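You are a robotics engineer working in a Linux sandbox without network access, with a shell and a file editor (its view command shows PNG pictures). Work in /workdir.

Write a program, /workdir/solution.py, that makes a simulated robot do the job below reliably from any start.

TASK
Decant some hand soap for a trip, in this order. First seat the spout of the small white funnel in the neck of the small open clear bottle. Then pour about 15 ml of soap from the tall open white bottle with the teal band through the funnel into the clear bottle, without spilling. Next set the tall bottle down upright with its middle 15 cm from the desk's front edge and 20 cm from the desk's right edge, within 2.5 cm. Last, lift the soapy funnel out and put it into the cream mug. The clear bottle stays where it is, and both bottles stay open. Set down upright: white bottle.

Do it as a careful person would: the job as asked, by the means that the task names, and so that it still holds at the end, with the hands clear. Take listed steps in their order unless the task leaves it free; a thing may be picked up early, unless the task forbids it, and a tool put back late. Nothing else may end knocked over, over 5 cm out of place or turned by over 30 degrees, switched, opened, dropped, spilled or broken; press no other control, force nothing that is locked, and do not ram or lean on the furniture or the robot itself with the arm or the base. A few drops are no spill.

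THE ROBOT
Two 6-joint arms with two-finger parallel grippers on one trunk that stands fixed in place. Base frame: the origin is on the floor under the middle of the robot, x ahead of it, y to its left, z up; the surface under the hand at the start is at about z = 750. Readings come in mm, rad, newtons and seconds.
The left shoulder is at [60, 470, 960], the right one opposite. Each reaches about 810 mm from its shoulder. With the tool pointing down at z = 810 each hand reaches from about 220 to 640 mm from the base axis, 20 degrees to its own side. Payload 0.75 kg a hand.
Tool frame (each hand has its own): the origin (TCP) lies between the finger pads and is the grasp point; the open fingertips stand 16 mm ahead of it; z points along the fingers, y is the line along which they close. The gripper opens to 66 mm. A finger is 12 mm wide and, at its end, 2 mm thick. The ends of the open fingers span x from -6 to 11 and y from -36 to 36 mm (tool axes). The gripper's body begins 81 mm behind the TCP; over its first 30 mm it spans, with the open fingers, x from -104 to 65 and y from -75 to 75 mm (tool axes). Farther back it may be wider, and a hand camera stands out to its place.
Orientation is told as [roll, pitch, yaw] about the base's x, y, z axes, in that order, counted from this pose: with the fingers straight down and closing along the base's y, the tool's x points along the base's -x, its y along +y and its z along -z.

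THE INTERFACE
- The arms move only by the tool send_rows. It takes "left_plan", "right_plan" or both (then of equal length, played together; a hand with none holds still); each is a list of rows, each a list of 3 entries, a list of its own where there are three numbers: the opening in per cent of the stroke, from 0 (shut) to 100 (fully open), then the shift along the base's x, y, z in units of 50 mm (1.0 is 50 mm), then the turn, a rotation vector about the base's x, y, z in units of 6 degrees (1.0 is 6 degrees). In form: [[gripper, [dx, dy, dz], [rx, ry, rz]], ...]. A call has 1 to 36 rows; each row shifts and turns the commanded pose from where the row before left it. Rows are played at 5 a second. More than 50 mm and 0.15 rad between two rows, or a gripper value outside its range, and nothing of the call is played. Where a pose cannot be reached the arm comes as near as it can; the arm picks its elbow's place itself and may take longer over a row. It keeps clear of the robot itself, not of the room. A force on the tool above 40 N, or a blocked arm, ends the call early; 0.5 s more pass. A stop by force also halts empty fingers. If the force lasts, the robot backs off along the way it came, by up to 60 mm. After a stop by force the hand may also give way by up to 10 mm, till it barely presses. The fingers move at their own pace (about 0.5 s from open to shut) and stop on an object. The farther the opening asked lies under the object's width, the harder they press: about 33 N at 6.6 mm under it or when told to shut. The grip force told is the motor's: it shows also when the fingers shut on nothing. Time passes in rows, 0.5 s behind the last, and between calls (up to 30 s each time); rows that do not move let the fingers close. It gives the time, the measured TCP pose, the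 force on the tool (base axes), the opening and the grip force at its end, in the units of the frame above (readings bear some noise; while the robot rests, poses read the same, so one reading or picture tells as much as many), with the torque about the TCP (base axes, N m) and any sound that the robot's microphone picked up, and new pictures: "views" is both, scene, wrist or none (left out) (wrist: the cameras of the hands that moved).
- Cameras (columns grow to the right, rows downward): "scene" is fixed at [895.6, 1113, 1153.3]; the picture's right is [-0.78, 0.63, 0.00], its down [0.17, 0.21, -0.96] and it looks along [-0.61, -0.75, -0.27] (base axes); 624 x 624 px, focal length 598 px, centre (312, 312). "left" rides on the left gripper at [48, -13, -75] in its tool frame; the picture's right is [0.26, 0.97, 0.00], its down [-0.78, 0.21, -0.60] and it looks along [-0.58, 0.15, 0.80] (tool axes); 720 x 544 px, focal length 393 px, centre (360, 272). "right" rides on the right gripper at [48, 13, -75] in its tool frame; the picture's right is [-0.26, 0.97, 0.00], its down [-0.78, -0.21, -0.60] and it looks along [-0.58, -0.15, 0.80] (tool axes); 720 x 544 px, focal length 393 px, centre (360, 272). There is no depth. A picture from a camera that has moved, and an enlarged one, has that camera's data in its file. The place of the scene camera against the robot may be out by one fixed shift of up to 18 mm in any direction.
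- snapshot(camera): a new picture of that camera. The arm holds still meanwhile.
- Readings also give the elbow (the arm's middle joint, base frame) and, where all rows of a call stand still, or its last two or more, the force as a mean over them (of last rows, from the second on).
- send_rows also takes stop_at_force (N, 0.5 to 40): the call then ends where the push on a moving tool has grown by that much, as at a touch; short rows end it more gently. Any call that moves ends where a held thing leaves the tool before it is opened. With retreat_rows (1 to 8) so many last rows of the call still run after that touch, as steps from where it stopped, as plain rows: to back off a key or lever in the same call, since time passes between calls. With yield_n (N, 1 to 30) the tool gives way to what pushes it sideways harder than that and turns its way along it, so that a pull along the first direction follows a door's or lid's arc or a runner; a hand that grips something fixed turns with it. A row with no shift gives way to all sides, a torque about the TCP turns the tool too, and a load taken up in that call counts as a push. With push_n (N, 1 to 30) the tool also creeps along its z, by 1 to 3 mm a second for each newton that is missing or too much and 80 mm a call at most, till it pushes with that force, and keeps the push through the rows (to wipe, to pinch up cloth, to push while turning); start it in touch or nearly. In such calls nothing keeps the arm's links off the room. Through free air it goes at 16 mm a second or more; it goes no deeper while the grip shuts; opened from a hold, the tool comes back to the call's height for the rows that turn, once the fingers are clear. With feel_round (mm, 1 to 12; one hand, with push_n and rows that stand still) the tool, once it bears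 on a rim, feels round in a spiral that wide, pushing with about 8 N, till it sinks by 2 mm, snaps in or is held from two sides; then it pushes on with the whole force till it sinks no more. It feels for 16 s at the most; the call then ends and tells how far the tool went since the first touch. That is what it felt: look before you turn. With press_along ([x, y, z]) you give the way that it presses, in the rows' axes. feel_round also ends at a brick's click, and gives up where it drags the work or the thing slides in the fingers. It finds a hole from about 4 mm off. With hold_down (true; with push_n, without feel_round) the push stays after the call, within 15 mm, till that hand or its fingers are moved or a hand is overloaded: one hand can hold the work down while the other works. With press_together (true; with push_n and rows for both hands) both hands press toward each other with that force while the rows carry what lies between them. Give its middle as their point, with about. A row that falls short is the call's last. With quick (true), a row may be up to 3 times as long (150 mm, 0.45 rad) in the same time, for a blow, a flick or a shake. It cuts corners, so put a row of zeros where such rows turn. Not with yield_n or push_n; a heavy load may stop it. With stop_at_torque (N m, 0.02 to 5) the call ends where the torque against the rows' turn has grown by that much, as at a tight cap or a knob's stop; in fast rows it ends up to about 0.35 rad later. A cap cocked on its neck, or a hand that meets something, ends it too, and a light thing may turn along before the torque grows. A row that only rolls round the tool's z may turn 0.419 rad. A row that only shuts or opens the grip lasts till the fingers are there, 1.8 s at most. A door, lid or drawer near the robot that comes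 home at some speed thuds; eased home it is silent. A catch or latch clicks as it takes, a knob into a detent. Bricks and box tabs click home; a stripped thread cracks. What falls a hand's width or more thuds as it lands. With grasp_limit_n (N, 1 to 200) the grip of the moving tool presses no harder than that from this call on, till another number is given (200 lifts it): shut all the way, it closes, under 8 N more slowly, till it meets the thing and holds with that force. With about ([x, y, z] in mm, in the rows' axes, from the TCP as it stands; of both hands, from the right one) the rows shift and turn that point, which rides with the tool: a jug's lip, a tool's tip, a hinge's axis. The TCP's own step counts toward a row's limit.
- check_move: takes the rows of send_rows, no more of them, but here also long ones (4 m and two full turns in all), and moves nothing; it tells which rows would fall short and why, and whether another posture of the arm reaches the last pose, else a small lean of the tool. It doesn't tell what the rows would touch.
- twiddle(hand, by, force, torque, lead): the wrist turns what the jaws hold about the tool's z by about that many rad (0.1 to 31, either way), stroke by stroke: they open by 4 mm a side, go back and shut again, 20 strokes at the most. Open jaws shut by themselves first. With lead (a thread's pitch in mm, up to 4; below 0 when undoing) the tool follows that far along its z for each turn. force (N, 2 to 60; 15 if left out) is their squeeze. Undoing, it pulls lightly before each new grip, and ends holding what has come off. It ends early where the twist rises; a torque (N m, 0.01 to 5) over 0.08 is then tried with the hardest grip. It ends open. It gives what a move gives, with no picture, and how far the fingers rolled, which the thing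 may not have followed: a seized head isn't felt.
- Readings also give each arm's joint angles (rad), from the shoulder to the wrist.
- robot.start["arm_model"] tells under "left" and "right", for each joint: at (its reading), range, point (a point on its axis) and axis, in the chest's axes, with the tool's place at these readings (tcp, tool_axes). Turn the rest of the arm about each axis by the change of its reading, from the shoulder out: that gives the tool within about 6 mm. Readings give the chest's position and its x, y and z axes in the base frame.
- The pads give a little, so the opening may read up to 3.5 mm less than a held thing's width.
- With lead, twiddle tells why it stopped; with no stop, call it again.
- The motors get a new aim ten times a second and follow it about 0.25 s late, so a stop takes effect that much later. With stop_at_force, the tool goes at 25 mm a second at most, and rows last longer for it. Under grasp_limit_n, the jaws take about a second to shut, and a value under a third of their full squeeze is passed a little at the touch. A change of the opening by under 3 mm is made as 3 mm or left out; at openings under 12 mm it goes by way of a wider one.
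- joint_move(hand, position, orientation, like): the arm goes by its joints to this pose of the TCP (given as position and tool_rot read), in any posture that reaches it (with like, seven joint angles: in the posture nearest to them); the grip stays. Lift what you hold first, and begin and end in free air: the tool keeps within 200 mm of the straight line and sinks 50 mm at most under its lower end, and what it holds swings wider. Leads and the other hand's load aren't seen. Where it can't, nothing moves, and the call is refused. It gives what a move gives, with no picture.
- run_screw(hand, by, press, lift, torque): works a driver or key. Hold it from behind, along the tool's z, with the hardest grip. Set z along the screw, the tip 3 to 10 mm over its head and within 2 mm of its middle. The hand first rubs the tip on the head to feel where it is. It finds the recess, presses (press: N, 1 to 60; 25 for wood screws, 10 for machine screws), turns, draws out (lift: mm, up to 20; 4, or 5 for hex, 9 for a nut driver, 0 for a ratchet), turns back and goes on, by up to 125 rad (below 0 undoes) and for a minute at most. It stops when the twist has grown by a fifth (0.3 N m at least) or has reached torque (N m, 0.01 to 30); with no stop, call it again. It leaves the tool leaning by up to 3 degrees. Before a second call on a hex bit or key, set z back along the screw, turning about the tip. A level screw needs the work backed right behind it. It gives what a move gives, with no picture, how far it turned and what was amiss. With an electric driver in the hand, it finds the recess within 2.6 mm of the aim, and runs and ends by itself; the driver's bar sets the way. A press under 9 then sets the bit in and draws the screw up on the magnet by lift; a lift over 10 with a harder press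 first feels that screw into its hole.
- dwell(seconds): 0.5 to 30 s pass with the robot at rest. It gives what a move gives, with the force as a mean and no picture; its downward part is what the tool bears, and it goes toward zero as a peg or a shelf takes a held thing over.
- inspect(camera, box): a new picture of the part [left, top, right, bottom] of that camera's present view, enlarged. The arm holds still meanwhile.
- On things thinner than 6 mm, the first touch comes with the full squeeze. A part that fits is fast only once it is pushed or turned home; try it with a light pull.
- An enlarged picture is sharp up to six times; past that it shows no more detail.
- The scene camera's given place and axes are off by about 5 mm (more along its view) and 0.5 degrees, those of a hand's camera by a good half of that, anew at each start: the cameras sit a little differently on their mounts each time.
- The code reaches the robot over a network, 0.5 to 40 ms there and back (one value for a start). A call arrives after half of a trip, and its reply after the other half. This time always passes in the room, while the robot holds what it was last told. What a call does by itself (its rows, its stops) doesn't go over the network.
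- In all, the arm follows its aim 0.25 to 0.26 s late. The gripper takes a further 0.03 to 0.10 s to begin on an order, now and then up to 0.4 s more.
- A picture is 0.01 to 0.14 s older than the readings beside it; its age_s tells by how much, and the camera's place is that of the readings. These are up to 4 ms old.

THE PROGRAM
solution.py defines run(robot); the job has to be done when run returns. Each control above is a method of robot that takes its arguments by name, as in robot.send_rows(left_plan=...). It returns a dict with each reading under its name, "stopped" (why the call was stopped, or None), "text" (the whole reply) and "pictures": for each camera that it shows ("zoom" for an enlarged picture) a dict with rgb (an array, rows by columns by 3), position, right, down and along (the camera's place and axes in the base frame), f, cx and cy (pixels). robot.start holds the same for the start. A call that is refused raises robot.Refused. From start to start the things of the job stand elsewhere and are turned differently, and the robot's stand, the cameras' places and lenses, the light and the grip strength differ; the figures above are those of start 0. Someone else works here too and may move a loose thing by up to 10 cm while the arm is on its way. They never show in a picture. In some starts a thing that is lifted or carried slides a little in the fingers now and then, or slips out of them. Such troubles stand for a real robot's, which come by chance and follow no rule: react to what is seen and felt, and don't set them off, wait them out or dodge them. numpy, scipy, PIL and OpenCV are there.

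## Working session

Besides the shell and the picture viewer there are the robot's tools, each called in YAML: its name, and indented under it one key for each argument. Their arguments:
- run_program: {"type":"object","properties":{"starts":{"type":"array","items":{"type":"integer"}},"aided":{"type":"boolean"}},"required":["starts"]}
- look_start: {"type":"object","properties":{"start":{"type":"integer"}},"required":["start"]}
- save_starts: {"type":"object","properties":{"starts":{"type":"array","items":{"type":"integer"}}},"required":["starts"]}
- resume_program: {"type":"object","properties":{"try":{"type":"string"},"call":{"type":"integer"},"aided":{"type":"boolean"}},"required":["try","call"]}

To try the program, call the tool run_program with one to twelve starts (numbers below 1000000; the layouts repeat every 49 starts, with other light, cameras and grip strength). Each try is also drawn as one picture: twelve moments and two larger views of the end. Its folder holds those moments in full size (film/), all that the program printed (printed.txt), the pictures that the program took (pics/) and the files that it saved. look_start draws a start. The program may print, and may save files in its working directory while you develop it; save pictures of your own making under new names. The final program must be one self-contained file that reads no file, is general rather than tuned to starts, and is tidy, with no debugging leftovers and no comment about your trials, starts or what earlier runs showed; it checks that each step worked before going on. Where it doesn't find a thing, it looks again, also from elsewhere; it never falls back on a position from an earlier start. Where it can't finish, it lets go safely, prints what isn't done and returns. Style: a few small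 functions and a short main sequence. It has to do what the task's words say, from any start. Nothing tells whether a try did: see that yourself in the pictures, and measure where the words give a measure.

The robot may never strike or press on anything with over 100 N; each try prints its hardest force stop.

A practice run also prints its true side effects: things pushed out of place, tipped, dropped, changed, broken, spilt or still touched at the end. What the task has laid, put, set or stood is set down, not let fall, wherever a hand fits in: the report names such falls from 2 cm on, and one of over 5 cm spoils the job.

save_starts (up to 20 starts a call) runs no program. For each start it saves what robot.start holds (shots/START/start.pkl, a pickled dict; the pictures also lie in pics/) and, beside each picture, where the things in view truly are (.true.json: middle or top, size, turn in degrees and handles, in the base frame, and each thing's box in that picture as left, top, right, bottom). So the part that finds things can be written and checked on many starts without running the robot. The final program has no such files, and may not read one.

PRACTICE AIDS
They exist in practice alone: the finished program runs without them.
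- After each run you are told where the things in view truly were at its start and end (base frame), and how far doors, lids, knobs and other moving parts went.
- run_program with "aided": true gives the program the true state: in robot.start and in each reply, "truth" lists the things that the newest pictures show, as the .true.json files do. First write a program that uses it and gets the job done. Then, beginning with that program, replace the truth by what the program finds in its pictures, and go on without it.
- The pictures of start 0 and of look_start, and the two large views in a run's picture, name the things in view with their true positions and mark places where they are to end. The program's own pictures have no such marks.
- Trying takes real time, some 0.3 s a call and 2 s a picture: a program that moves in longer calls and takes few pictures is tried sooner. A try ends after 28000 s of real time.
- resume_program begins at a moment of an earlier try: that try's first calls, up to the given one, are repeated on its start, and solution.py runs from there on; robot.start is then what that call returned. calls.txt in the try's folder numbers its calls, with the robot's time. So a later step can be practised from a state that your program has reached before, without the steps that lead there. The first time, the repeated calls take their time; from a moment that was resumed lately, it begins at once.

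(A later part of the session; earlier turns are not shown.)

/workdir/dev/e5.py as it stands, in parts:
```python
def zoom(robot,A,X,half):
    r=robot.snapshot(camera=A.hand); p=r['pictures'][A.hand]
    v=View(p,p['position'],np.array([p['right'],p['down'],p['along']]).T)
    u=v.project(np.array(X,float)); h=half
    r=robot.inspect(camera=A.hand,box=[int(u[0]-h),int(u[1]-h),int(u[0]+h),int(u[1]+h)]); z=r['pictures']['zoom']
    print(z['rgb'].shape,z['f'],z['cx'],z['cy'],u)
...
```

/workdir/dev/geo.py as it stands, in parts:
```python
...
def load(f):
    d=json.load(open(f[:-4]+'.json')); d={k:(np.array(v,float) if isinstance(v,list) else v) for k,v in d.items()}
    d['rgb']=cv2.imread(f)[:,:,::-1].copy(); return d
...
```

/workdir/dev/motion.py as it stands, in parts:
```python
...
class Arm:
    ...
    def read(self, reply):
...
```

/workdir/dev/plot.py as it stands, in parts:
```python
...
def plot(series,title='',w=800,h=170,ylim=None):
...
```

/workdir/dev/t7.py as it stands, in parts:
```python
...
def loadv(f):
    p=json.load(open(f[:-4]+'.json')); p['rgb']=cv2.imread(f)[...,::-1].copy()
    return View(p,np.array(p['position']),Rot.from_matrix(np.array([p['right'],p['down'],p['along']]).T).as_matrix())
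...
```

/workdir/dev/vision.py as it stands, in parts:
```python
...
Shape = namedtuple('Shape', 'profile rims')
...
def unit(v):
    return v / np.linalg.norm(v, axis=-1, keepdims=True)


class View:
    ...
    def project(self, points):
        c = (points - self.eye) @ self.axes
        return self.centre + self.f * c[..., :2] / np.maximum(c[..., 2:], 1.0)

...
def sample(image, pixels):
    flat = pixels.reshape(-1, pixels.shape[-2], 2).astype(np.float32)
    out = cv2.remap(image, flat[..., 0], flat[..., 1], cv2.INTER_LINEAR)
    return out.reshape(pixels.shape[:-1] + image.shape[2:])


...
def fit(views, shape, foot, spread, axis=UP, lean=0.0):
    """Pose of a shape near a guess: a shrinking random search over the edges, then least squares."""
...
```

View /workdir/dev/m.png

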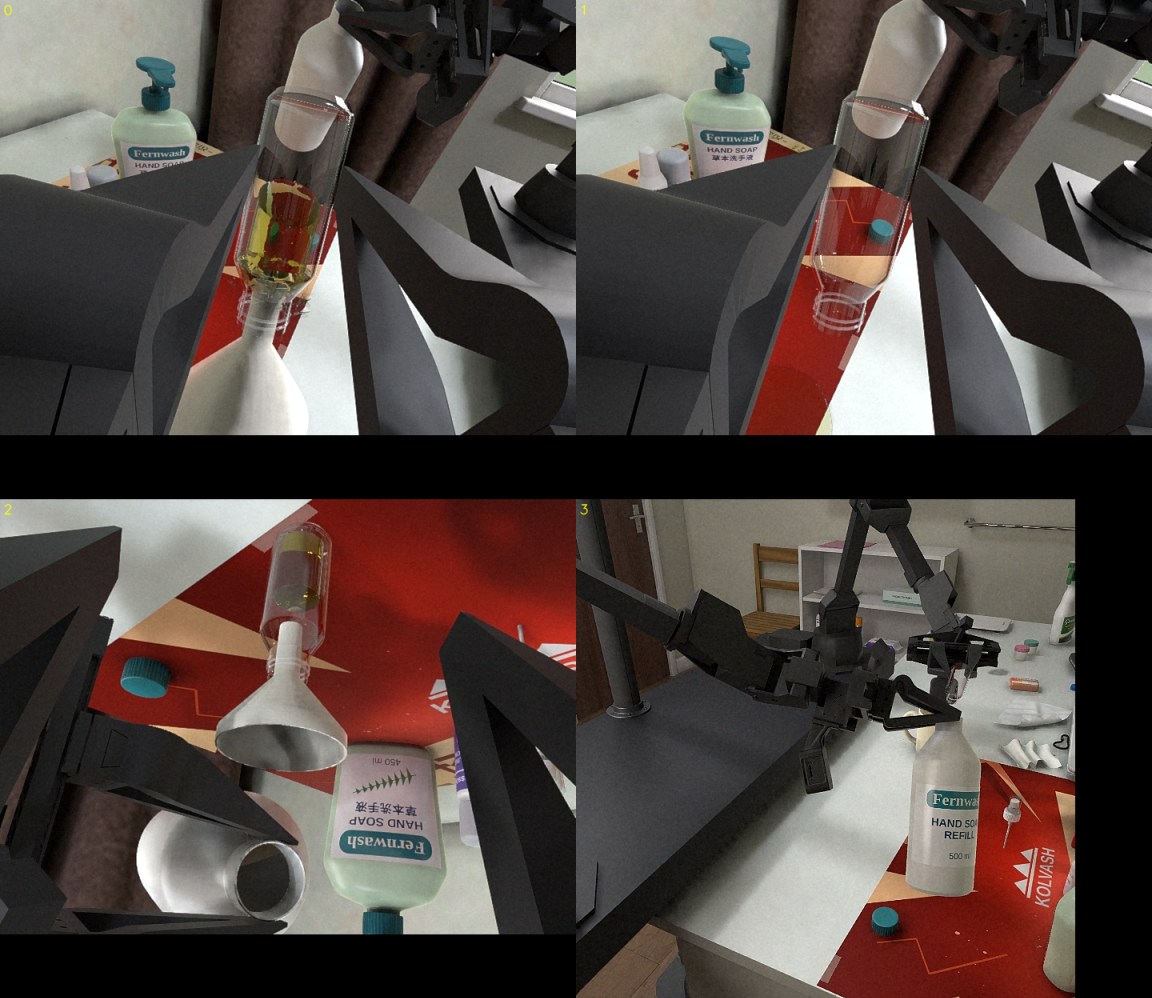

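```bash
cd /workdir; cat > dev/t10.py <<'E'
from t7 import *
CLEAR = Shape([(12.5, 1), (13.8, 3), (13.8, 57), (8.3, 67), (8.3, 78)], [(8.8, 78), (8.1, 78)])
ref=loadv(sorted(glob.glob('runs/018_start1/pics/*zoom.png'))[8])
c=fit([ref],CLEAR,[441,-27,751],[6,6,4],lean=0.03)
def tint(v):
    l=np.log(v.light+12); return l[...,1]-(l[...,0]+l[...,2])/2
def level(v,ref,c,R=10.3):
    side=unit(np.cross(c.axis,c.foot-ref.eye)); back=np.cross(side,c.axis)
    z=np.arange(0,60,.25); a=np.radians(np.r_[-60:-14:5,15:61:5]); 
    pts=c.foot+z[:,None,None]*c.axis+R*(np.sin(a)[:,None]*side+np.cos(a)[:,None]*back)
    d=np.median(sample(tint(v)-tint(ref),ref.project(pts)),1)
    return z,d
fs=sorted(glob.glob('runs/018_start1/pics/*zoom.png'))[9:]+sorted(glob.glob('runs/019_start1/pics/*zoom.png'))[:6]+sorted(glob.glob('runs/020_start1/pics/*zoom.png'))
import matplotlib; matplotlib.use('Agg'); import matplotlib.pyplot as plt
plt.figure(figsize=(14,6))
for f in fs:
    z,d=level(loadv(f),ref,c); plt.plot(z,d,label=f[5:8]+f[-13:-9])
plt.legend(); plt.grid(); plt.xticks(range(0,60,2)); plt.savefig('dev/m.png',dpi=80)
E
python3 dev/t10.py || cat dev/plot.py
```

```text
import cv2,numpy as np
COL=[(200,0,0),(0,0,220),(0,150,0),(0,140,200),(180,0,180),(0,0,0)]
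def plot(series,title='',w=800,h=170,ylim=None):
    im=np.full((h,w,3),255,np.uint8); series=[(np.arange(len(s)),np.array(s,float)) if not isinstance(s,tuple) else (np.array(s[0],float),np.array(s[1],float)) for s in series]
    X=np.concatenate([s[0] for s in series]);Y=np.concatenate([s[1] for s in series])
    x0,x1=np.nanmin(X),np.nanmax(X)+1e-9; y0,y1=ylim or (np.nanmin(Y),np.nanmax(Y)+1e-9)
    for y in np.linspace(y0,y1,5):
        py=int(h-14-(y-y0)/(y1-y0)*(h-28)); cv2.line(im,(40,py),(w,py),(220,220,220)); cv2.putText(im,'%.3g'%y,(0,py+4),0,0.36,(0,0,0))
    for x in np.linspace(x0,x1,6): cv2.putText(im,'%.4g'%x,(int(30+(x-x0)/(x1-x0)*(w-65)),h-2),0,0.36,(0,0,0))
    for k,(x,y) in enumerate(series):
        ok=np.isfinite(y); p=np.c_[40+(x-x0)/(x1-x0)*(w-50),h-14-(np.clip(y,y0,y1)-y0)/(y1-y0)*(h-28)][ok].astype(np.int32)
        cv2.polylines(im,[p],False,COL[k%6],1,cv2.LINE_AA)
        for q in p: cv2.circle(im,tuple(int(v) for v in q),1,COL[k%6],-1)
    cv2.putText(im,title,(50,11),0,0.42,(0,0,0)); return imTraceback (most recent call last):
  File "/workdir/dev/t10.py", line 14, in <module>
    import matplotlib; matplotlib.use('Agg'); import matplotlib.pyplot as plt
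    ^^^^^^^^^^^^^^^^^
ModuleNotFoundError: No module named 'matplotlib'
```

```bash
cd /workdir; python3 - <<'E'
s=open('dev/t10.py').read()
s=s[:s.index('import matplotlib')]+'''from plot import plot
S=[level(loadv(f),ref,c) for f in fs]
cv2.imwrite('dev/m.png',np.vstack([plot(S[:6],'018 x3, 019 x3',1000,250),plot(S[6:],'019 x3, 020 x3',1000,250)]))
for z,d in S[-3:]:
    g=-np.gradient(gaussian_filter1d(d,2)); g[z<20]=0; print(z[np.argmax(g)])
'''
open('dev/t10.py','w').write(s)
E
python3 dev/t10.py
```

```text
28.75
38.25
38.75
```

View /workdir/dev/m.png

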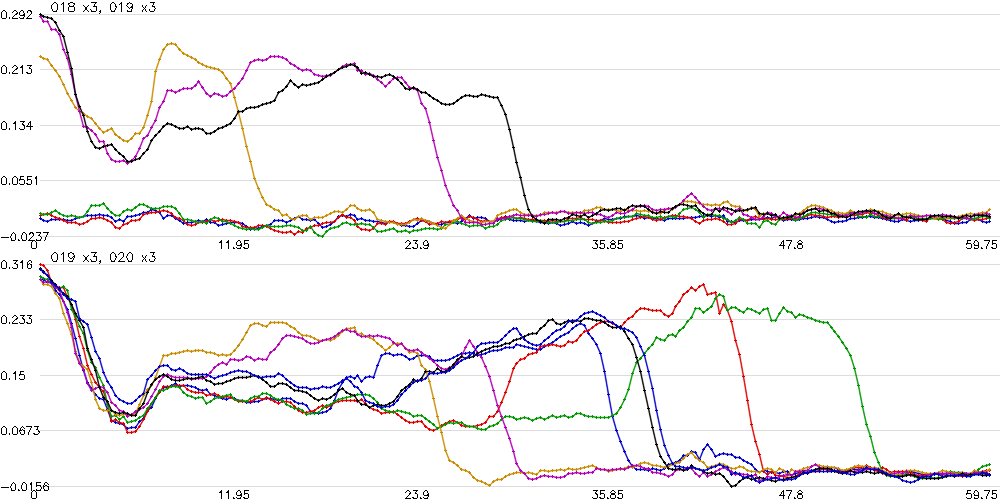

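```bash
cd /workdir; mkdir -p src; cat > src/a_geometry.py <<'E'
"""Decant hand soap: seat the funnel, pour 15 ml, set the tall bottle down, put the funnel into the mug.

Lengths are in mm, poses are 4 x 4 matrices in the base frame. All places come from the hand cameras.
"""
import itertools
from collections import namedtuple

import cv2
import numpy as np
from scipy.ndimage import gaussian_filter1d, maximum_filter, maximum_filter1d, uniform_filter1d
from scipy.optimize import least_squares
from scipy.spatial.transform import Rotation

DESK = 750.0
X, Y, UP = np.eye(3)
DOWN = np.diag([-1.0, 1.0, -1.0])


class Trouble(Exception):
    """A step did not work."""


# ---------------------------------------------------------------- geometry

def length(v):
    return np.linalg.norm(v, axis=-1)


def unit(v):
    return v / length(v)[..., None]


def spin(axis, angle=1.0):
    """Rotation matrices about an axis, for one angle or an array of them."""
    vectors = np.nan_to_num(np.asarray(angle, float)[..., None] * axis)
    return Rotation.from_rotvec(vectors.reshape(-1, 3)).as_matrix().reshape(vectors.shape + (3,))


def turn_between(a, b):
    return Rotation.from_matrix(b[:3, :3] @ a[:3, :3].T).as_rotvec()


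def pose(position=(0, 0, 0), axes=np.eye(3)):
    out = np.zeros(np.broadcast_shapes(np.shape(position)[:-1], np.shape(axes)[:-2]) + (4, 4))
    out[..., :3, :3], out[..., :3, 3], out[..., 3, 3] = axes, position, 1
    return out


def carry(frame, points):
    """Points of a frame, told in the frame's parent."""
    return np.asarray(points, float) @ np.swapaxes(frame[..., :3, :3], -1, -2) + (
        frame[..., None, :3, 3] if np.ndim(points) > 1 else frame[..., :3, 3])


def raised(frame, height):
    return pose(np.multiply.outer(height, UP)) @ frame


def backed(frame, distance):
    return frame @ pose(np.multiply.outer(distance, -UP))


def heading(yaw):
    return spin(UP, np.radians(yaw))[..., 0]


def tool(yaw, lean):
    """Tool axes leaning from straight down toward a heading (degrees), with the camera underneath."""
    return spin(UP, np.radians(yaw)) @ spin(-Y, np.radians(lean)) @ DOWN


def between(a, b, steps):
    share = np.arange(1, steps + 1) / steps
    return pose(a[:3, 3] + np.outer(share, b[:3, 3] - a[:3, 3]), spin(turn_between(a, b), share) @ a[:3, :3])


def combinations(*choices):
    return [np.array(column, float) for column in zip(*itertools.product(*choices))]


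E
cat > src/b_arm.py <<'E'
# ---------------------------------------------------------------- arms

JOINTS = [0, 1, 3, 4, 5, 6]
UPPER_ARM, FOREARM, HAND = np.array([59.5, 0.0, 300.0]), 300.0, 199.7
PLAY = np.array([1.5, 19.0, 6.0, 1.0, 1.5, 1.0]) / 1000  # how far an aim must lead each joint to overcome friction
OPEN = 66.0
FINGER_BALLS = np.array([(0, 2, 10, 7), (0, 5, -6, 11), (0, 8, -26, 17), (0, 14, -54, 27)], float)
BODY_BALLS = np.array([(0, 50, -95, 30), (0, -50, -95, 30), (0, 0, -100, 38), (50, 0, -85, 24), (-82, 0, -118, 32),
                       (-45, 0, -140, 28), (0, 0, -150, 42), (0, 0, -200, 42)], float)


def both_fingers(parts, opening):
    """Rows (x, y from the inner face, z, ...) of one finger, for both fingers in the tool frame."""
    one = parts + np.eye(parts.shape[1])[1] * opening / 2
    return np.vstack([one, one * (1 - 2 * np.eye(parts.shape[1])[1])])


class Arm:
    """Kinematics and motion of one arm. Poses are those of the real tool: the readings with their error removed."""

    def __init__(self, robot, hand):
        self.robot, self.hand = robot, hand
        self.side = 1 if hand == 'left' else -1
        model = robot.start['arm_model'][hand]
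        self.shoulder = np.add(model['point'][1], robot.start['chest position'])
        self.limits = np.array(model['range'])[JOINTS]
        self.signs = np.array([-self.side, 1, 1, -self.side, 1, -self.side])
        self.error, self.grip, self.load = pose(), 100.0, np.zeros((0, 4))
        self.read(robot.start)
        self.aim, self.slack = self.q, np.zeros(6)

    def links(self, q):
        """Elbow, wrist and the tool's pose as the motors tell it."""
        a = np.moveaxis(q * self.signs, -1, 0)
        upper = spin(UP, a[0]) @ spin(Y, a[1])
        fore = upper @ spin(Y, a[2])
        axes = fore @ spin(UP, a[3]) @ spin(Y, a[4]) @ spin(UP, a[5])
        elbow = self.shoulder + upper @ UPPER_ARM
        wrist = elbow + FOREARM * fore[..., 2]
        return elbow, wrist, pose(wrist + HAND * axes[..., 2], axes)

    def joints(self, frame, bend):
        """Joint angles for tool poses, with the wrist bent down (bend = 1) or up (-1); NaN out of reach."""
        frame = frame @ np.linalg.inv(self.error)
        x, y, z = np.moveaxis(frame[..., :3, 3] - HAND * frame[..., :3, 2] - self.shoulder, -1, 0)
        upper, crook = length(UPPER_ARM), np.arctan2(UPPER_ARM[0], UPPER_ARM[2])
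        cosine = (x * x + y * y + z * z - upper ** 2 - FOREARM ** 2) / (2 * upper * FOREARM)
        fold = np.arccos(np.where(np.abs(cosine) < 1, cosine, np.nan))
        base = np.arctan2(y, x)
        lift = np.arctan2(np.hypot(x, y), z) - np.arctan2(FOREARM * np.sin(fold), upper + FOREARM * np.cos(fold))
        m = spin(-Y, lift + fold) @ spin(-UP, base) @ frame[..., :3, :3]
        angles = (base, lift - crook, fold + crook, np.arctan2(bend * m[..., 1, 2], bend * m[..., 0, 2]),
                  bend * np.arccos(np.clip(m[..., 2, 2], -1, 1)), np.arctan2(bend * m[..., 2, 1], -bend * m[..., 2, 0]))
        return np.stack(np.broadcast_arrays(*angles), -1) * self.signs

    def ease(self, q):
        """How far (rad) postures are from joint limits, a stretched elbow, a straight wrist and self-contact."""
        limit = np.minimum(q - self.limits[:, 0], self.limits[:, 1] - q).min(-1) - 0.06
        others = (q[..., 2] - 0.72, np.abs(q[..., 4]) - 0.22, 1.45 + q[..., 4] * np.cos(q[..., 5]))
        return np.nan_to_num(np.min([limit, *others], 0), nan=-1.0)

    def balls(self, q, opening=OPEN):
        """Balls (x, y, z, radius) that cover the fingers, the hand, the forearm and what is held."""
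        elbow, wrist, frame = self.links(np.nan_to_num(q))
        hand = np.vstack([both_fingers(FINGER_BALLS, opening), BODY_BALLS, self.load])
        fore = wrist[..., None, :] + (elbow - wrist)[..., None, :] * np.array([[0.2], [0.45], [0.7], [1.0]])
        centres = np.concatenate([carry(frame @ self.error, hand[:, :3]), fore], -2)
        return np.concatenate([centres, np.broadcast_to(np.r_[hand[:, 3], [40] * 4][:, None], centres[..., :1].shape)], -1)

    def read(self, reply):
        self.time, self.opening = reply['time_s'], reply[self.hand + '_opening']
        self.bend = np.sign(reply[self.hand + '_joint angles'][5] + 1e-6)
        axes = Rotation.from_euler('xyz', reply[self.hand + '_tool_rot']).as_matrix() @ DOWN
        self.pose = pose(reply[self.hand + '_position'], axes) @ self.error
        self.q = self.joints(self.pose, self.bend)

    def play(self, aims, rest=0, **options):
        """Send joint aims as rows."""
        rows, frames = [], self.links(np.array([self.aim, *aims]))[2]
        for a, b in zip(frames, frames[1:]):
            shift, turn = b[:3, 3] - a[:3, 3], turn_between(a, b)
            n = int(max(length(shift) / 49, length(turn) / 0.148)) + 1
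            rows += [[self.grip, (shift / 50 / n).tolist(), (np.degrees(turn) / 6 / n).tolist()]] * n
        rows += [[self.grip, [0, 0, 0], [0, 0, 0]]] * rest
        for i in range(0, len(rows), 36):
            reply = self.robot.send_rows(**{self.hand + '_plan': rows[i:i + 36]}, **options)
            self.read(reply)
            if reply['stopped']:
                self.aim, self.slack = self.q, np.zeros(6)
                raise Trouble(reply['stopped'])
        self.aim = aims[-1] if len(aims) else self.aim

    def follow(self, path, rest=0):
        """Go through joint postures, leading each joint by its play."""
        sag, aims = self.aim - self.q - self.slack, []
        for q, step in zip(path, np.diff([self.q, *path], axis=0)):
            self.slack = np.clip(self.slack + PLAY * step / 0.0006, -PLAY, PLAY)
            aims.append(q + sag + self.slack)
        self.play(aims, rest)

    def trace(self, frames, rest=0):
        """Go through tool poses, one per row."""
        path = self.joints(frames, self.bend)
        if self.ease(path).min() < -0.15 or np.abs(np.diff([self.q, *path], axis=0)).max() > 0.6:
            raise Trouble(f'the {self.hand} arm cannot follow its path')
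        self.follow(path, rest)

    def move(self, goal, step=25.0, within=None):
        """Go straight to a pose at so many mm a row, then correct till it is within so many mm."""
        span = max(length(goal[:3, 3] - self.pose[:3, 3]), 300 * length(turn_between(self.pose, goal)))
        self.trace(between(self.pose, goal, int(span / step) + 1))
        for _ in range(6 if within else 0):
            if max(length(goal[:3, 3] - self.pose[:3, 3]), 70 * length(turn_between(self.pose, goal))) < within:
                break
            self.trace(goal[None])

    def glide(self, q):
        """Go straight in joint space; only joint_move can take the wrist through its straight posture."""
        if q[4] * self.q[4] > 0:
            steps = int((np.abs(q - self.q) * [14, 14, 12, 8, 9, 8]).max()) + 1
            return self.follow(np.linspace(self.q, q, steps + 1)[1:])
        frame = self.links(q)[2]
        self.read(self.robot.joint_move(hand=self.hand, position=frame[:3, 3].tolist(), like=np.insert(q, 2, 0).tolist(),
                                        orientation=Rotation.from_matrix(frame[:3, :3] @ DOWN).as_euler('xyz').tolist()))
        self.aim, self.slack = q, np.zeros(6)

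    def set_opening(self, mm, squeeze=200):
        self.grip = float(np.clip(mm / OPEN * 100, 0, 100))
        self.play([], 1, grasp_limit_n=squeeze)
        self.play([], 3)


E
cat > dev/e11.py <<'E'
import pickle
np.set_printoptions(precision=2,suppress=True,linewidth=200)
def run(robot):
    L=Arm(robot,'left'); print(L.q, robot.start['left_joint angles'], L.links(L.q)[2][:3,3]-L.pose[:3,3])
    L.move(pose([420,130,1020],tool(-45,10)),within=2)
    for d in (560,600,640,670,690,705,715,722):
        g=pose(L.shoulder*[1,1,0]+heading(-45)*d+UP*960,tool(-45,50))
        g=raised(g,-15)
        try:
            q=L.joints(g,1); print(d,q,L.ease(q))
            if L.ease(q)<-.14: continue
            L.move(g,within=1)
            for dz,dr in ((-3,1),(-6,-1),(-9,1),(0,0)):
                h=pose(heading(-45)*dr+UP*dz)@g; L.move(h,step=3); r=robot.dwell(seconds=.5); print('   ',L.pose[:3,3]-h[:3,3],r['left_ft_force'])
        except Trouble as e: print(e)
E
sed -i 's/for d in (560,600,640,670,690,705,715,722)/for d in (690,710,725,735,742)/; s/tool(-45,50)/tool(-45,52)/; s/L.move(pose(\[420,130,1020\],tool(-45,10)),within=2)/L.move(pose([500,30,1020],tool(-45,20)),within=2)/' dev/e11.py
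sed -i 's/if self.ease(path).min() < -0.15/if self.ease(path).min() < -0.15/' src/b_arm.py
cat src/a_geometry.py src/b_arm.py dev/e11.py > solution.py; python3 - <<'E'
import pickle
exec(open('solution.py').read())
class Rb: pass
r=Rb(); r.start=pickle.load(open('shots/1/start.pkl','rb'))
for h in ('left','right'):
    A=Arm(r,h); print(A.q,r.start[h+'_joint angles'],A.links(A.q)[2][:3,3]-A.pose[:3,3],A.ease(A.q),A.balls(A.q).shape,A.balls(np.array([A.q]*3)).shape)
A=Arm(r,'left')
for d in (690,710,725,735,742):
    g=pose(A.shoulder*[1,1,0]+heading(-45)*d+UP*945,tool(-45,52)); q=A.joints(g,1); print(d,q,A.ease(q))
E
```

```text
[ 0.89  0.21  1.38 -0.    1.56  0.89] [0.89, 0.215, 0.0, 1.379, 0.0, 1.56, 0.89] [-0.  0.  0.] 0.5792251406606319 (20, 4) (3, 20, 4)
[ 0.91  0.3   1.26 -0.    1.6   0.91] [0.908, 0.297, 0.0, 1.257, 0.0, 1.597, 0.904] [-0.  0.  0.] 0.5383338976171108 (20, 4) (3, 20, 4)
690 [0.79 0.72 1.11 0.   0.4  0.  ] 0.18062725459371123
710 [0.79 0.81 0.95 0.   0.47 0.  ] 0.23178772530860747
725 [ 0.79  0.88  0.81  0.    0.54 -0.  ] 0.0866417746882604
735 [0.79 0.95 0.69 0.   0.6  0.  ] -0.032592347590738924
742 [0.79 1.   0.58 0.   0.65 0.  ] -0.1368416349207182
```

run_program:
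  starts: [1]
  aided: true

```text
start 1: the program crashed; ended at 0 s after 0 calls; force stops 0; side effects: none; picture: runs/023_start1/film.png
truly, at the start (base frame, mm): small funnel middle [372.0, 129.0, 779.0], turned 49.0 degrees; travel spray bottle middle [437.0, -39.0, 789.0], turned -177.0 degrees; soap refill bottle middle [356.0, -108.0, 840.0], turned 47.0 degrees; desk front top [270.0, 280.0, 750.0], turned -90.0 degrees; mug middle [369.0, 252.0, 797.0], turned -177.0 degrees; refill cap middle [450.0, -230.0, 759.0], turned -90.0 degrees; clear sprayer hood middle [570.0, 1.0, 836.0], turned -90.0 degrees; sprayer button middle [570.0, 1.0, 837.0], slid to -0.0 (shut 0.0, open 4.0); sprayer top middle [570.0, 1.0, 790.0], turned -90.0 degrees; hand soap pump middle [676.0, -186.0, 937.0], slid to -0.0 (shut 0.0, open 13.0); hand soap bottle collar middle [684.0, -193.0, 836.0], turned -132.0 degrees; pointed cap middle [677.0, -65.0, 841.0], turned -90.0 degrees; right desk drawer middle [340.0, -3.0, 649.0], slid to 0.0 (shut 0.0, open 350.0); round cap middle [683.0, -99.0, 829.0], turned -82.0 degrees; crumpled tissue middle [572.0, 319.0, 757.0], its own corners [[505.0, 332.0, 760.0], [558.0, 255.0, 758.0], [638.0, 299.0, 756.0], [603.0, 386.0, 755.0]], 74% lying open; hand soap bottle middle [684.0, -193.0, 828.0], turned -132.0 degrees
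truly, at the end (base frame, mm): small funnel middle [372.0, 129.0, 779.0], turned 49.0 degrees; travel spray bottle middle [437.0, -39.0, 789.0], turned -177.0 degrees; soap refill bottle middle [356.0, -108.0, 840.0], turned 47.0 degrees; desk front top [270.0, 280.0, 750.0], turned -90.0 degrees; mug middle [369.0, 252.0, 797.0], turned -177.0 degrees; refill cap middle [450.0, -230.0, 759.0], turned -90.0 degrees; clear sprayer hood middle [570.0, 1.0, 836.0], turned -90.0 degrees; sprayer button middle [570.0, 1.0, 837.0], slid to -0.0 (shut 0.0, open 4.0); sprayer top middle [570.0, 1.0, 790.0], turned -90.0 degrees; hand soap pump middle [676.0, -186.0, 937.0], slid to -0.0 (shut 0.0, open 13.0); hand soap bottle collar middle [684.0, -193.0, 836.0], turned -132.0 degrees; pointed cap middle [677.0, -65.0, 841.0], turned -90.0 degrees; right desk drawer middle [340.0, -3.0, 649.0], slid to 0.0 (shut 0.0, open 350.0); round cap middle [683.0, -99.0, 829.0], turned -82.0 degrees; crumpled tissue middle [572.0, 319.0, 757.0], its own corners [[505.0, 332.0, 760.0], [558.0, 255.0, 758.0], [638.0, 299.0, 756.0], [603.0, 386.0, 755.0]], 74% lying open; hand soap bottle middle [684.0, -193.0, 828.0], turned -132.0 degrees
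truly, parts that move: sprayer button slides from 0 (shut) to 4 (open) mm: -0 at the start, -0 to -0 on the way, -0 at the end; hand soap pump slides from 0 (shut) to 13 (open) mm: -0 at the start, -0 to -0 on the way, -0 at the end; right desk drawer slides from 0 (shut) to 350 (open) mm: 0 at the start, 0 to 0 on the way, 0 at the end
[ 0.89  0.21  1.38 -0.    1.56  0.89] [0.89, 0.215, 0.0, 1.379, 0.0, 1.56, 0.89] [-0.  0.  0.]
Traceback (most recent call last):
  File "solution.py", line 217, in run
    L.move(pose([500,30,1020],tool(-45,20)),within=2)
    ~~~~~~^^^^^^^^^^^^^^^^^^^^^^^^^^^^^^^^^^^^^^^^^^^
  File "solution.py", line 191, in move
    self.trace(between(self.pose, goal, int(span / step) + 1))
    ~~~~~~~~~~^^^^^^^^^^^^^^^^^^^^^^^^^^^^^^^^^^^^^^^^^^^^^^^^
  File "solution.py", line 185, in trace
    raise Trouble(f'the {self.hand} arm cannot follow its path')
<run_path>.Trouble: the left arm cannot follow its path
```

```bash
cd /workdir; sed -i 's/pose(\[500,30,1020\],tool(-45,20))/pose([470,60,990],tool(-45,25))/' dev/e11.py; cat src/a_geometry.py src/b_arm.py dev/e11.py > solution.py
```

```text
(no output)
```

run_program:
  starts: [1]
  aided: true

```text
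start 1: the program ran to its end; ended at 64 s after 67 calls; force stops 0; side effects: none; picture: runs/024_start1/film.png
truly, at the start (base frame, mm): small funnel middle [372.0, 129.0, 779.0], turned 49.0 degrees; travel spray bottle middle [437.0, -39.0, 789.0], turned -177.0 degrees; soap refill bottle middle [356.0, -108.0, 840.0], turned 47.0 degrees; desk front top [270.0, 280.0, 750.0], turned -90.0 degrees; mug middle [369.0, 252.0, 797.0], turned -177.0 degrees; refill cap middle [450.0, -230.0, 759.0], turned -90.0 degrees; clear sprayer hood middle [570.0, 1.0, 836.0], turned -90.0 degrees; sprayer button middle [570.0, 1.0, 837.0], slid to -0.0 (shut 0.0, open 4.0); sprayer top middle [570.0, 1.0, 790.0], turned -90.0 degrees; hand soap pump middle [676.0, -186.0, 937.0], slid to -0.0 (shut 0.0, open 13.0); hand soap bottle collar middle [684.0, -193.0, 836.0], turned -132.0 degrees; pointed cap middle [677.0, -65.0, 841.0], turned -90.0 degrees; right desk drawer middle [340.0, -3.0, 649.0], slid to 0.0 (shut 0.0, open 350.0); round cap middle [683.0, -99.0, 829.0], turned -82.0 degrees; crumpled tissue middle [572.0, 319.0, 757.0], its own corners [[505.0, 332.0, 760.0], [558.0, 255.0, 758.0], [638.0, 299.0, 756.0], [603.0, 386.0, 755.0]], 74% lying open; hand soap bottle middle [684.0, -193.0, 828.0], turned -132.0 degrees
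truly, at the end (base frame, mm): small funnel middle [372.0, 129.0, 779.0], turned 49.0 degrees; travel spray bottle middle [437.0, -39.0, 789.0], turned -177.0 degrees; soap refill bottle middle [356.0, -108.0, 840.0], turned 47.0 degrees; desk front top [270.0, 280.0, 750.0], turned -90.0 degrees; mug middle [369.0, 252.0, 797.0], turned -177.0 degrees; clear sprayer hood middle [570.0, 1.0, 836.0], turned -90.0 degrees; sprayer button middle [570.0, 1.0, 837.0], slid to -0.0 (shut 0.0, open 4.0); pointed cap middle [677.0, -65.0, 841.0], turned -90.0 degrees; sprayer top middle [570.0, 1.0, 790.0], turned -90.0 degrees; hand soap pump middle [676.0, -186.0, 937.0], slid to -0.0 (shut 0.0, open 13.0); round cap middle [683.0, -99.0, 829.0], turned -82.0 degrees; hand soap bottle collar middle [684.0, -193.0, 836.0], turned -132.0 degrees; saline bottle middle [677.0, -65.0, 787.0], turned -90.0 degrees; cooling lotion bottle middle [683.0, -99.0, 788.0], turned -82.0 degrees; hand soap bottle middle [684.0, -193.0, 828.0], turned -132.0 degrees; leather pouch middle [703.0, 98.0, 789.0]
truly, parts that move: sprayer button slides from 0 (shut) to 4 (open) mm: -0 at the start, -0 to -0 on the way, -0 at the end; hand soap pump slides from 0 (shut) to 13 (open) mm: -0 at the start, -0 to -0 on the way, -0 at the end; right desk drawer slides from 0 (shut) to 350 (open) mm: 0 at the start, 0 to 0 on the way, 0 at the end
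[ 0.89  0.21  1.38 -0.    1.56  0.89] [0.89, 0.215, 0.0, 1.379, 0.0, 1.56, 0.89] [-0.  0.  0.]
690 [0.79 0.72 1.11 0.   0.4  0.  ] 0.18062725459371123
    [-0.41  0.71  2.3 ] [-4.6, 5.2, 2.9]
    [-0.7  0.4 -0.5] [1.0, -0.7, 4.8]
    [-0.31  0.01 -1.2 ] [-15.4, 15.5, -0.3]
    [ 0.7 -0.2 -4.6] [-1.5, 1.0, -8.4]
710 [0.79 0.81 0.95 0.   0.47 0.  ] 0.23178772530860747
    [ 0.25 -0.25  1.2 ] [3.0, -3.7, 6.6]
    [ 0.36 -1.16  0.6 ] [17.2, -18.4, 0.3]
    [-0.05  0.25  0.6 ] [2.3, -3.3, 6.8]
    [ 0.85 -0.05 -5.8 ] [2.5, -2.4, -7.3]
725 [ 0.79  0.88  0.81  0.    0.54 -0.  ] 0.0866417746882604
    [-0.56  0.86  1.1 ] [-1.7, 1.0, 4.2]
    [1.05 0.15 1.7 ] [19.6, -19.6, 0.8]
    [ 0.84  0.86 -1.6 ] [-15.0, 16.7, -0.2]
    [ 0.95  0.15 -7.  ] [-1.4, 0.6, -8.8]
735 [0.79 0.95 0.69 0.   0.6  0.  ] -0.032592347590738924
    [-0.33  0.93 -3.4 ] [-21.5, 22.2, -2.2]
    [ 0.68 -0.78 -3.9 ] [23.1, -22.6, 0.1]
    [-0.43  0.03 -0.9 ] [-13.4, 12.5, -1.5]
    [0.38 0.02 0.3 ] [6.0, -6.8, -7.2]
742 [0.79 1.   0.58 0.   0.65 0.  ] -0.1368416349207182
    [-0.88  0.18 -0.1 ] [-13.9, 14.7, 1.4]
    [-0.07  0.17 -4.9 ] [25.9, -26.1, -1.2]
    [-0.28  0.38 -0.4 ] [-2.3, 1.5, 2.1]
    [2.43 0.87 1.5 ] [-2.9, 2.7, -7.3]
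```

```bash
cd /workdir; ls; ls dev src; cat src/a_geometry.py src/b_arm.py
```

```text
dev
pics
runs
shots
solution.py
src
start0
dev:
core0.py
e1.py
e10.py
e11.py
e2.py
e3.py
e4.py
e5.py
e6.py
e7.py
e8.py
e9.py
geo.py
kin.py
last.sh
m.png
m2.png
mont.py
motion.py
plot.py
t1.py
t10.py
t2.py
t3.py
t4.py
t5.py
t6.py
t7.py
t8.py
t9.py
table.py
vision.py

src:
a_geometry.py
b_arm.py
"""Decant hand soap: seat the funnel, pour 15 ml, set the tall bottle down, put the funnel into the mug.

Lengths are in mm, poses are 4 x 4 matrices in the base frame. All places come from the hand cameras.
"""
import itertools
from collections import namedtuple

import cv2
import numpy as np
from scipy.ndimage import gaussian_filter1d, maximum_filter, maximum_filter1d, uniform_filter1d
from scipy.optimize import least_squares
from scipy.spatial.transform import Rotation

DESK = 750.0
X, Y, UP = np.eye(3)
DOWN = np.diag([-1.0, 1.0, -1.0])


class Trouble(Exception):
    """A step did not work."""


# ---------------------------------------------------------------- geometry

def length(v):
    return np.linalg.norm(v, axis=-1)


def unit(v):
    return v / length(v)[..., None]


def spin(axis, angle=1.0):
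    """Rotation matrices about an axis, for one angle or an array of them."""
    vectors = np.nan_to_num(np.asarray(angle, float)[..., None] * axis)
    return Rotation.from_rotvec(vectors.reshape(-1, 3)).as_matrix().reshape(vectors.shape + (3,))


def turn_between(a, b):
    return Rotation.from_matrix(b[:3, :3] @ a[:3, :3].T).as_rotvec()


def pose(position=(0, 0, 0), axes=np.eye(3)):
    out = np.zeros(np.broadcast_shapes(np.shape(position)[:-1], np.shape(axes)[:-2]) + (4, 4))
    out[..., :3, :3], out[..., :3, 3], out[..., 3, 3] = axes, position, 1
    return out


def carry(frame, points):
    """Points of a frame, told in the frame's parent."""
    return np.asarray(points, float) @ np.swapaxes(frame[..., :3, :3], -1, -2) + (
        frame[..., None, :3, 3] if np.ndim(points) > 1 else frame[..., :3, 3])


def raised(frame, height):
    return pose(np.multiply.outer(height, UP)) @ frame


def backed(frame, distance):
    return frame @ pose(np.multiply.outer(distance, -UP))


def heading(yaw):
    return spin(UP, np.radians(yaw))[..., 0]


def tool(yaw, lean):
    """Tool axes leaning from straight down toward a heading (degrees), with the camera underneath."""
    return spin(UP, np.radians(yaw)) @ spin(-Y, np.radians(lean)) @ DOWN


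def between(a, b, steps):
    share = np.arange(1, steps + 1) / steps
    return pose(a[:3, 3] + np.outer(share, b[:3, 3] - a[:3, 3]), spin(turn_between(a, b), share) @ a[:3, :3])


def combinations(*choices):
    return [np.array(column, float) for column in zip(*itertools.product(*choices))]


# ---------------------------------------------------------------- arms

JOINTS = [0, 1, 3, 4, 5, 6]
UPPER_ARM, FOREARM, HAND = np.array([59.5, 0.0, 300.0]), 300.0, 199.7
PLAY = np.array([1.5, 19.0, 6.0, 1.0, 1.5, 1.0]) / 1000  # how far an aim must lead each joint to overcome friction
OPEN = 66.0
FINGER_BALLS = np.array([(0, 2, 10, 7), (0, 5, -6, 11), (0, 8, -26, 17), (0, 14, -54, 27)], float)
BODY_BALLS = np.array([(0, 50, -95, 30), (0, -50, -95, 30), (0, 0, -100, 38), (50, 0, -85, 24), (-82, 0, -118, 32),
                       (-45, 0, -140, 28), (0, 0, -150, 42), (0, 0, -200, 42)], float)


def both_fingers(parts, opening):
    """Rows (x, y from the inner face, z, ...) of one finger, for both fingers in the tool frame."""
    one = parts + np.eye(parts.shape[1])[1] * opening / 2
    return np.vstack([one, one * (1 - 2 * np.eye(parts.shape[1])[1])])


class Arm:
    """Kinematics and motion of one arm. Poses are those of the real tool: the readings with their error removed."""

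    def __init__(self, robot, hand):
        self.robot, self.hand = robot, hand
        self.side = 1 if hand == 'left' else -1
        model = robot.start['arm_model'][hand]
        self.shoulder = np.add(model['point'][1], robot.start['chest position'])
        self.limits = np.array(model['range'])[JOINTS]
        self.signs = np.array([-self.side, 1, 1, -self.side, 1, -self.side])
        self.error, self.grip, self.load = pose(), 100.0, np.zeros((0, 4))
        self.read(robot.start)
        self.aim, self.slack = self.q, np.zeros(6)

    def links(self, q):
        """Elbow, wrist and the tool's pose as the motors tell it."""
        a = np.moveaxis(q * self.signs, -1, 0)
        upper = spin(UP, a[0]) @ spin(Y, a[1])
        fore = upper @ spin(Y, a[2])
        axes = fore @ spin(UP, a[3]) @ spin(Y, a[4]) @ spin(UP, a[5])
        elbow = self.shoulder + upper @ UPPER_ARM
        wrist = elbow + FOREARM * fore[..., 2]
        return elbow, wrist, pose(wrist + HAND * axes[..., 2], axes)

    def joints(self, frame, bend):
        """Joint angles for tool poses, with the wrist bent down (bend = 1) or up (-1); NaN out of reach."""
        frame = frame @ np.linalg.inv(self.error)
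        x, y, z = np.moveaxis(frame[..., :3, 3] - HAND * frame[..., :3, 2] - self.shoulder, -1, 0)
        upper, crook = length(UPPER_ARM), np.arctan2(UPPER_ARM[0], UPPER_ARM[2])
        cosine = (x * x + y * y + z * z - upper ** 2 - FOREARM ** 2) / (2 * upper * FOREARM)
        fold = np.arccos(np.where(np.abs(cosine) < 1, cosine, np.nan))
        base = np.arctan2(y, x)
        lift = np.arctan2(np.hypot(x, y), z) - np.arctan2(FOREARM * np.sin(fold), upper + FOREARM * np.cos(fold))
        m = spin(-Y, lift + fold) @ spin(-UP, base) @ frame[..., :3, :3]
        angles = (base, lift - crook, fold + crook, np.arctan2(bend * m[..., 1, 2], bend * m[..., 0, 2]),
                  bend * np.arccos(np.clip(m[..., 2, 2], -1, 1)), np.arctan2(bend * m[..., 2, 1], -bend * m[..., 2, 0]))
        return np.stack(np.broadcast_arrays(*angles), -1) * self.signs

    def ease(self, q):
        """How far (rad) postures are from joint limits, a stretched elbow, a straight wrist and self-contact."""
        limit = np.minimum(q - self.limits[:, 0], self.limits[:, 1] - q).min(-1) - 0.06
        others = (q[..., 2] - 0.72, np.abs(q[..., 4]) - 0.22, 1.45 + q[..., 4] * np.cos(q[..., 5]))
        return np.nan_to_num(np.min([limit, *others], 0), nan=-1.0)

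    def balls(self, q, opening=OPEN):
        """Balls (x, y, z, radius) that cover the fingers, the hand, the forearm and what is held."""
        elbow, wrist, frame = self.links(np.nan_to_num(q))
        hand = np.vstack([both_fingers(FINGER_BALLS, opening), BODY_BALLS, self.load])
        fore = wrist[..., None, :] + (elbow - wrist)[..., None, :] * np.array([[0.2], [0.45], [0.7], [1.0]])
        centres = np.concatenate([carry(frame @ self.error, hand[:, :3]), fore], -2)
        return np.concatenate([centres, np.broadcast_to(np.r_[hand[:, 3], [40] * 4][:, None], centres[..., :1].shape)], -1)

    def read(self, reply):
        self.time, self.opening = reply['time_s'], reply[self.hand + '_opening']
        self.bend = np.sign(reply[self.hand + '_joint angles'][5] + 1e-6)
        axes = Rotation.from_euler('xyz', reply[self.hand + '_tool_rot']).as_matrix() @ DOWN
        self.pose = pose(reply[self.hand + '_position'], axes) @ self.error
        self.q = self.joints(self.pose, self.bend)

    def play(self, aims, rest=0, **options):
        """Send joint aims as rows."""
        rows, frames = [], self.links(np.array([self.aim, *aims]))[2]
        for a, b in zip(frames, frames[1:]):
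            shift, turn = b[:3, 3] - a[:3, 3], turn_between(a, b)
            n = int(max(length(shift) / 49, length(turn) / 0.148)) + 1
            rows += [[self.grip, (shift / 50 / n).tolist(), (np.degrees(turn) / 6 / n).tolist()]] * n
        rows += [[self.grip, [0, 0, 0], [0, 0, 0]]] * rest
        for i in range(0, len(rows), 36):
            reply = self.robot.send_rows(**{self.hand + '_plan': rows[i:i + 36]}, **options)
            self.read(reply)
            if reply['stopped']:
                self.aim, self.slack = self.q, np.zeros(6)
                raise Trouble(reply['stopped'])
        self.aim = aims[-1] if len(aims) else self.aim

    def follow(self, path, rest=0):
        """Go through joint postures, leading each joint by its play."""
        sag, aims = self.aim - self.q - self.slack, []
        for q, step in zip(path, np.diff([self.q, *path], axis=0)):
            self.slack = np.clip(self.slack + PLAY * step / 0.0006, -PLAY, PLAY)
            aims.append(q + sag + self.slack)
        self.play(aims, rest)

    def trace(self, frames, rest=0):
        """Go through tool poses, one per row."""
        path = self.joints(frames, self.bend)
        if self.ease(path).min() < -0.15 or np.abs(np.diff([self.q, *path], axis=0)).max() > 0.6:
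            raise Trouble(f'the {self.hand} arm cannot follow its path')
        self.follow(path, rest)

    def move(self, goal, step=25.0, within=None):
        """Go straight to a pose at so many mm a row, then correct till it is within so many mm."""
        span = max(length(goal[:3, 3] - self.pose[:3, 3]), 300 * length(turn_between(self.pose, goal)))
        self.trace(between(self.pose, goal, int(span / step) + 1))
        for _ in range(6 if within else 0):
            if max(length(goal[:3, 3] - self.pose[:3, 3]), 70 * length(turn_between(self.pose, goal))) < within:
                break
            self.trace(goal[None])

    def glide(self, q):
        """Go straight in joint space; only joint_move can take the wrist through its straight posture."""
        if q[4] * self.q[4] > 0:
            steps = int((np.abs(q - self.q) * [14, 14, 12, 8, 9, 8]).max()) + 1
            return self.follow(np.linspace(self.q, q, steps + 1)[1:])
        frame = self.links(q)[2]
        self.read(self.robot.joint_move(hand=self.hand, position=frame[:3, 3].tolist(), like=np.insert(q, 2, 0).tolist(),
                                        orientation=Rotation.from_matrix(frame[:3, :3] @ DOWN).as_euler('xyz').tolist()))
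        self.aim, self.slack = q, np.zeros(6)

    def set_opening(self, mm, squeeze=200):
        self.grip = float(np.clip(mm / OPEN * 100, 0, 100))
        self.play([], 1, grasp_limit_n=squeeze)
        self.play([], 3)
```

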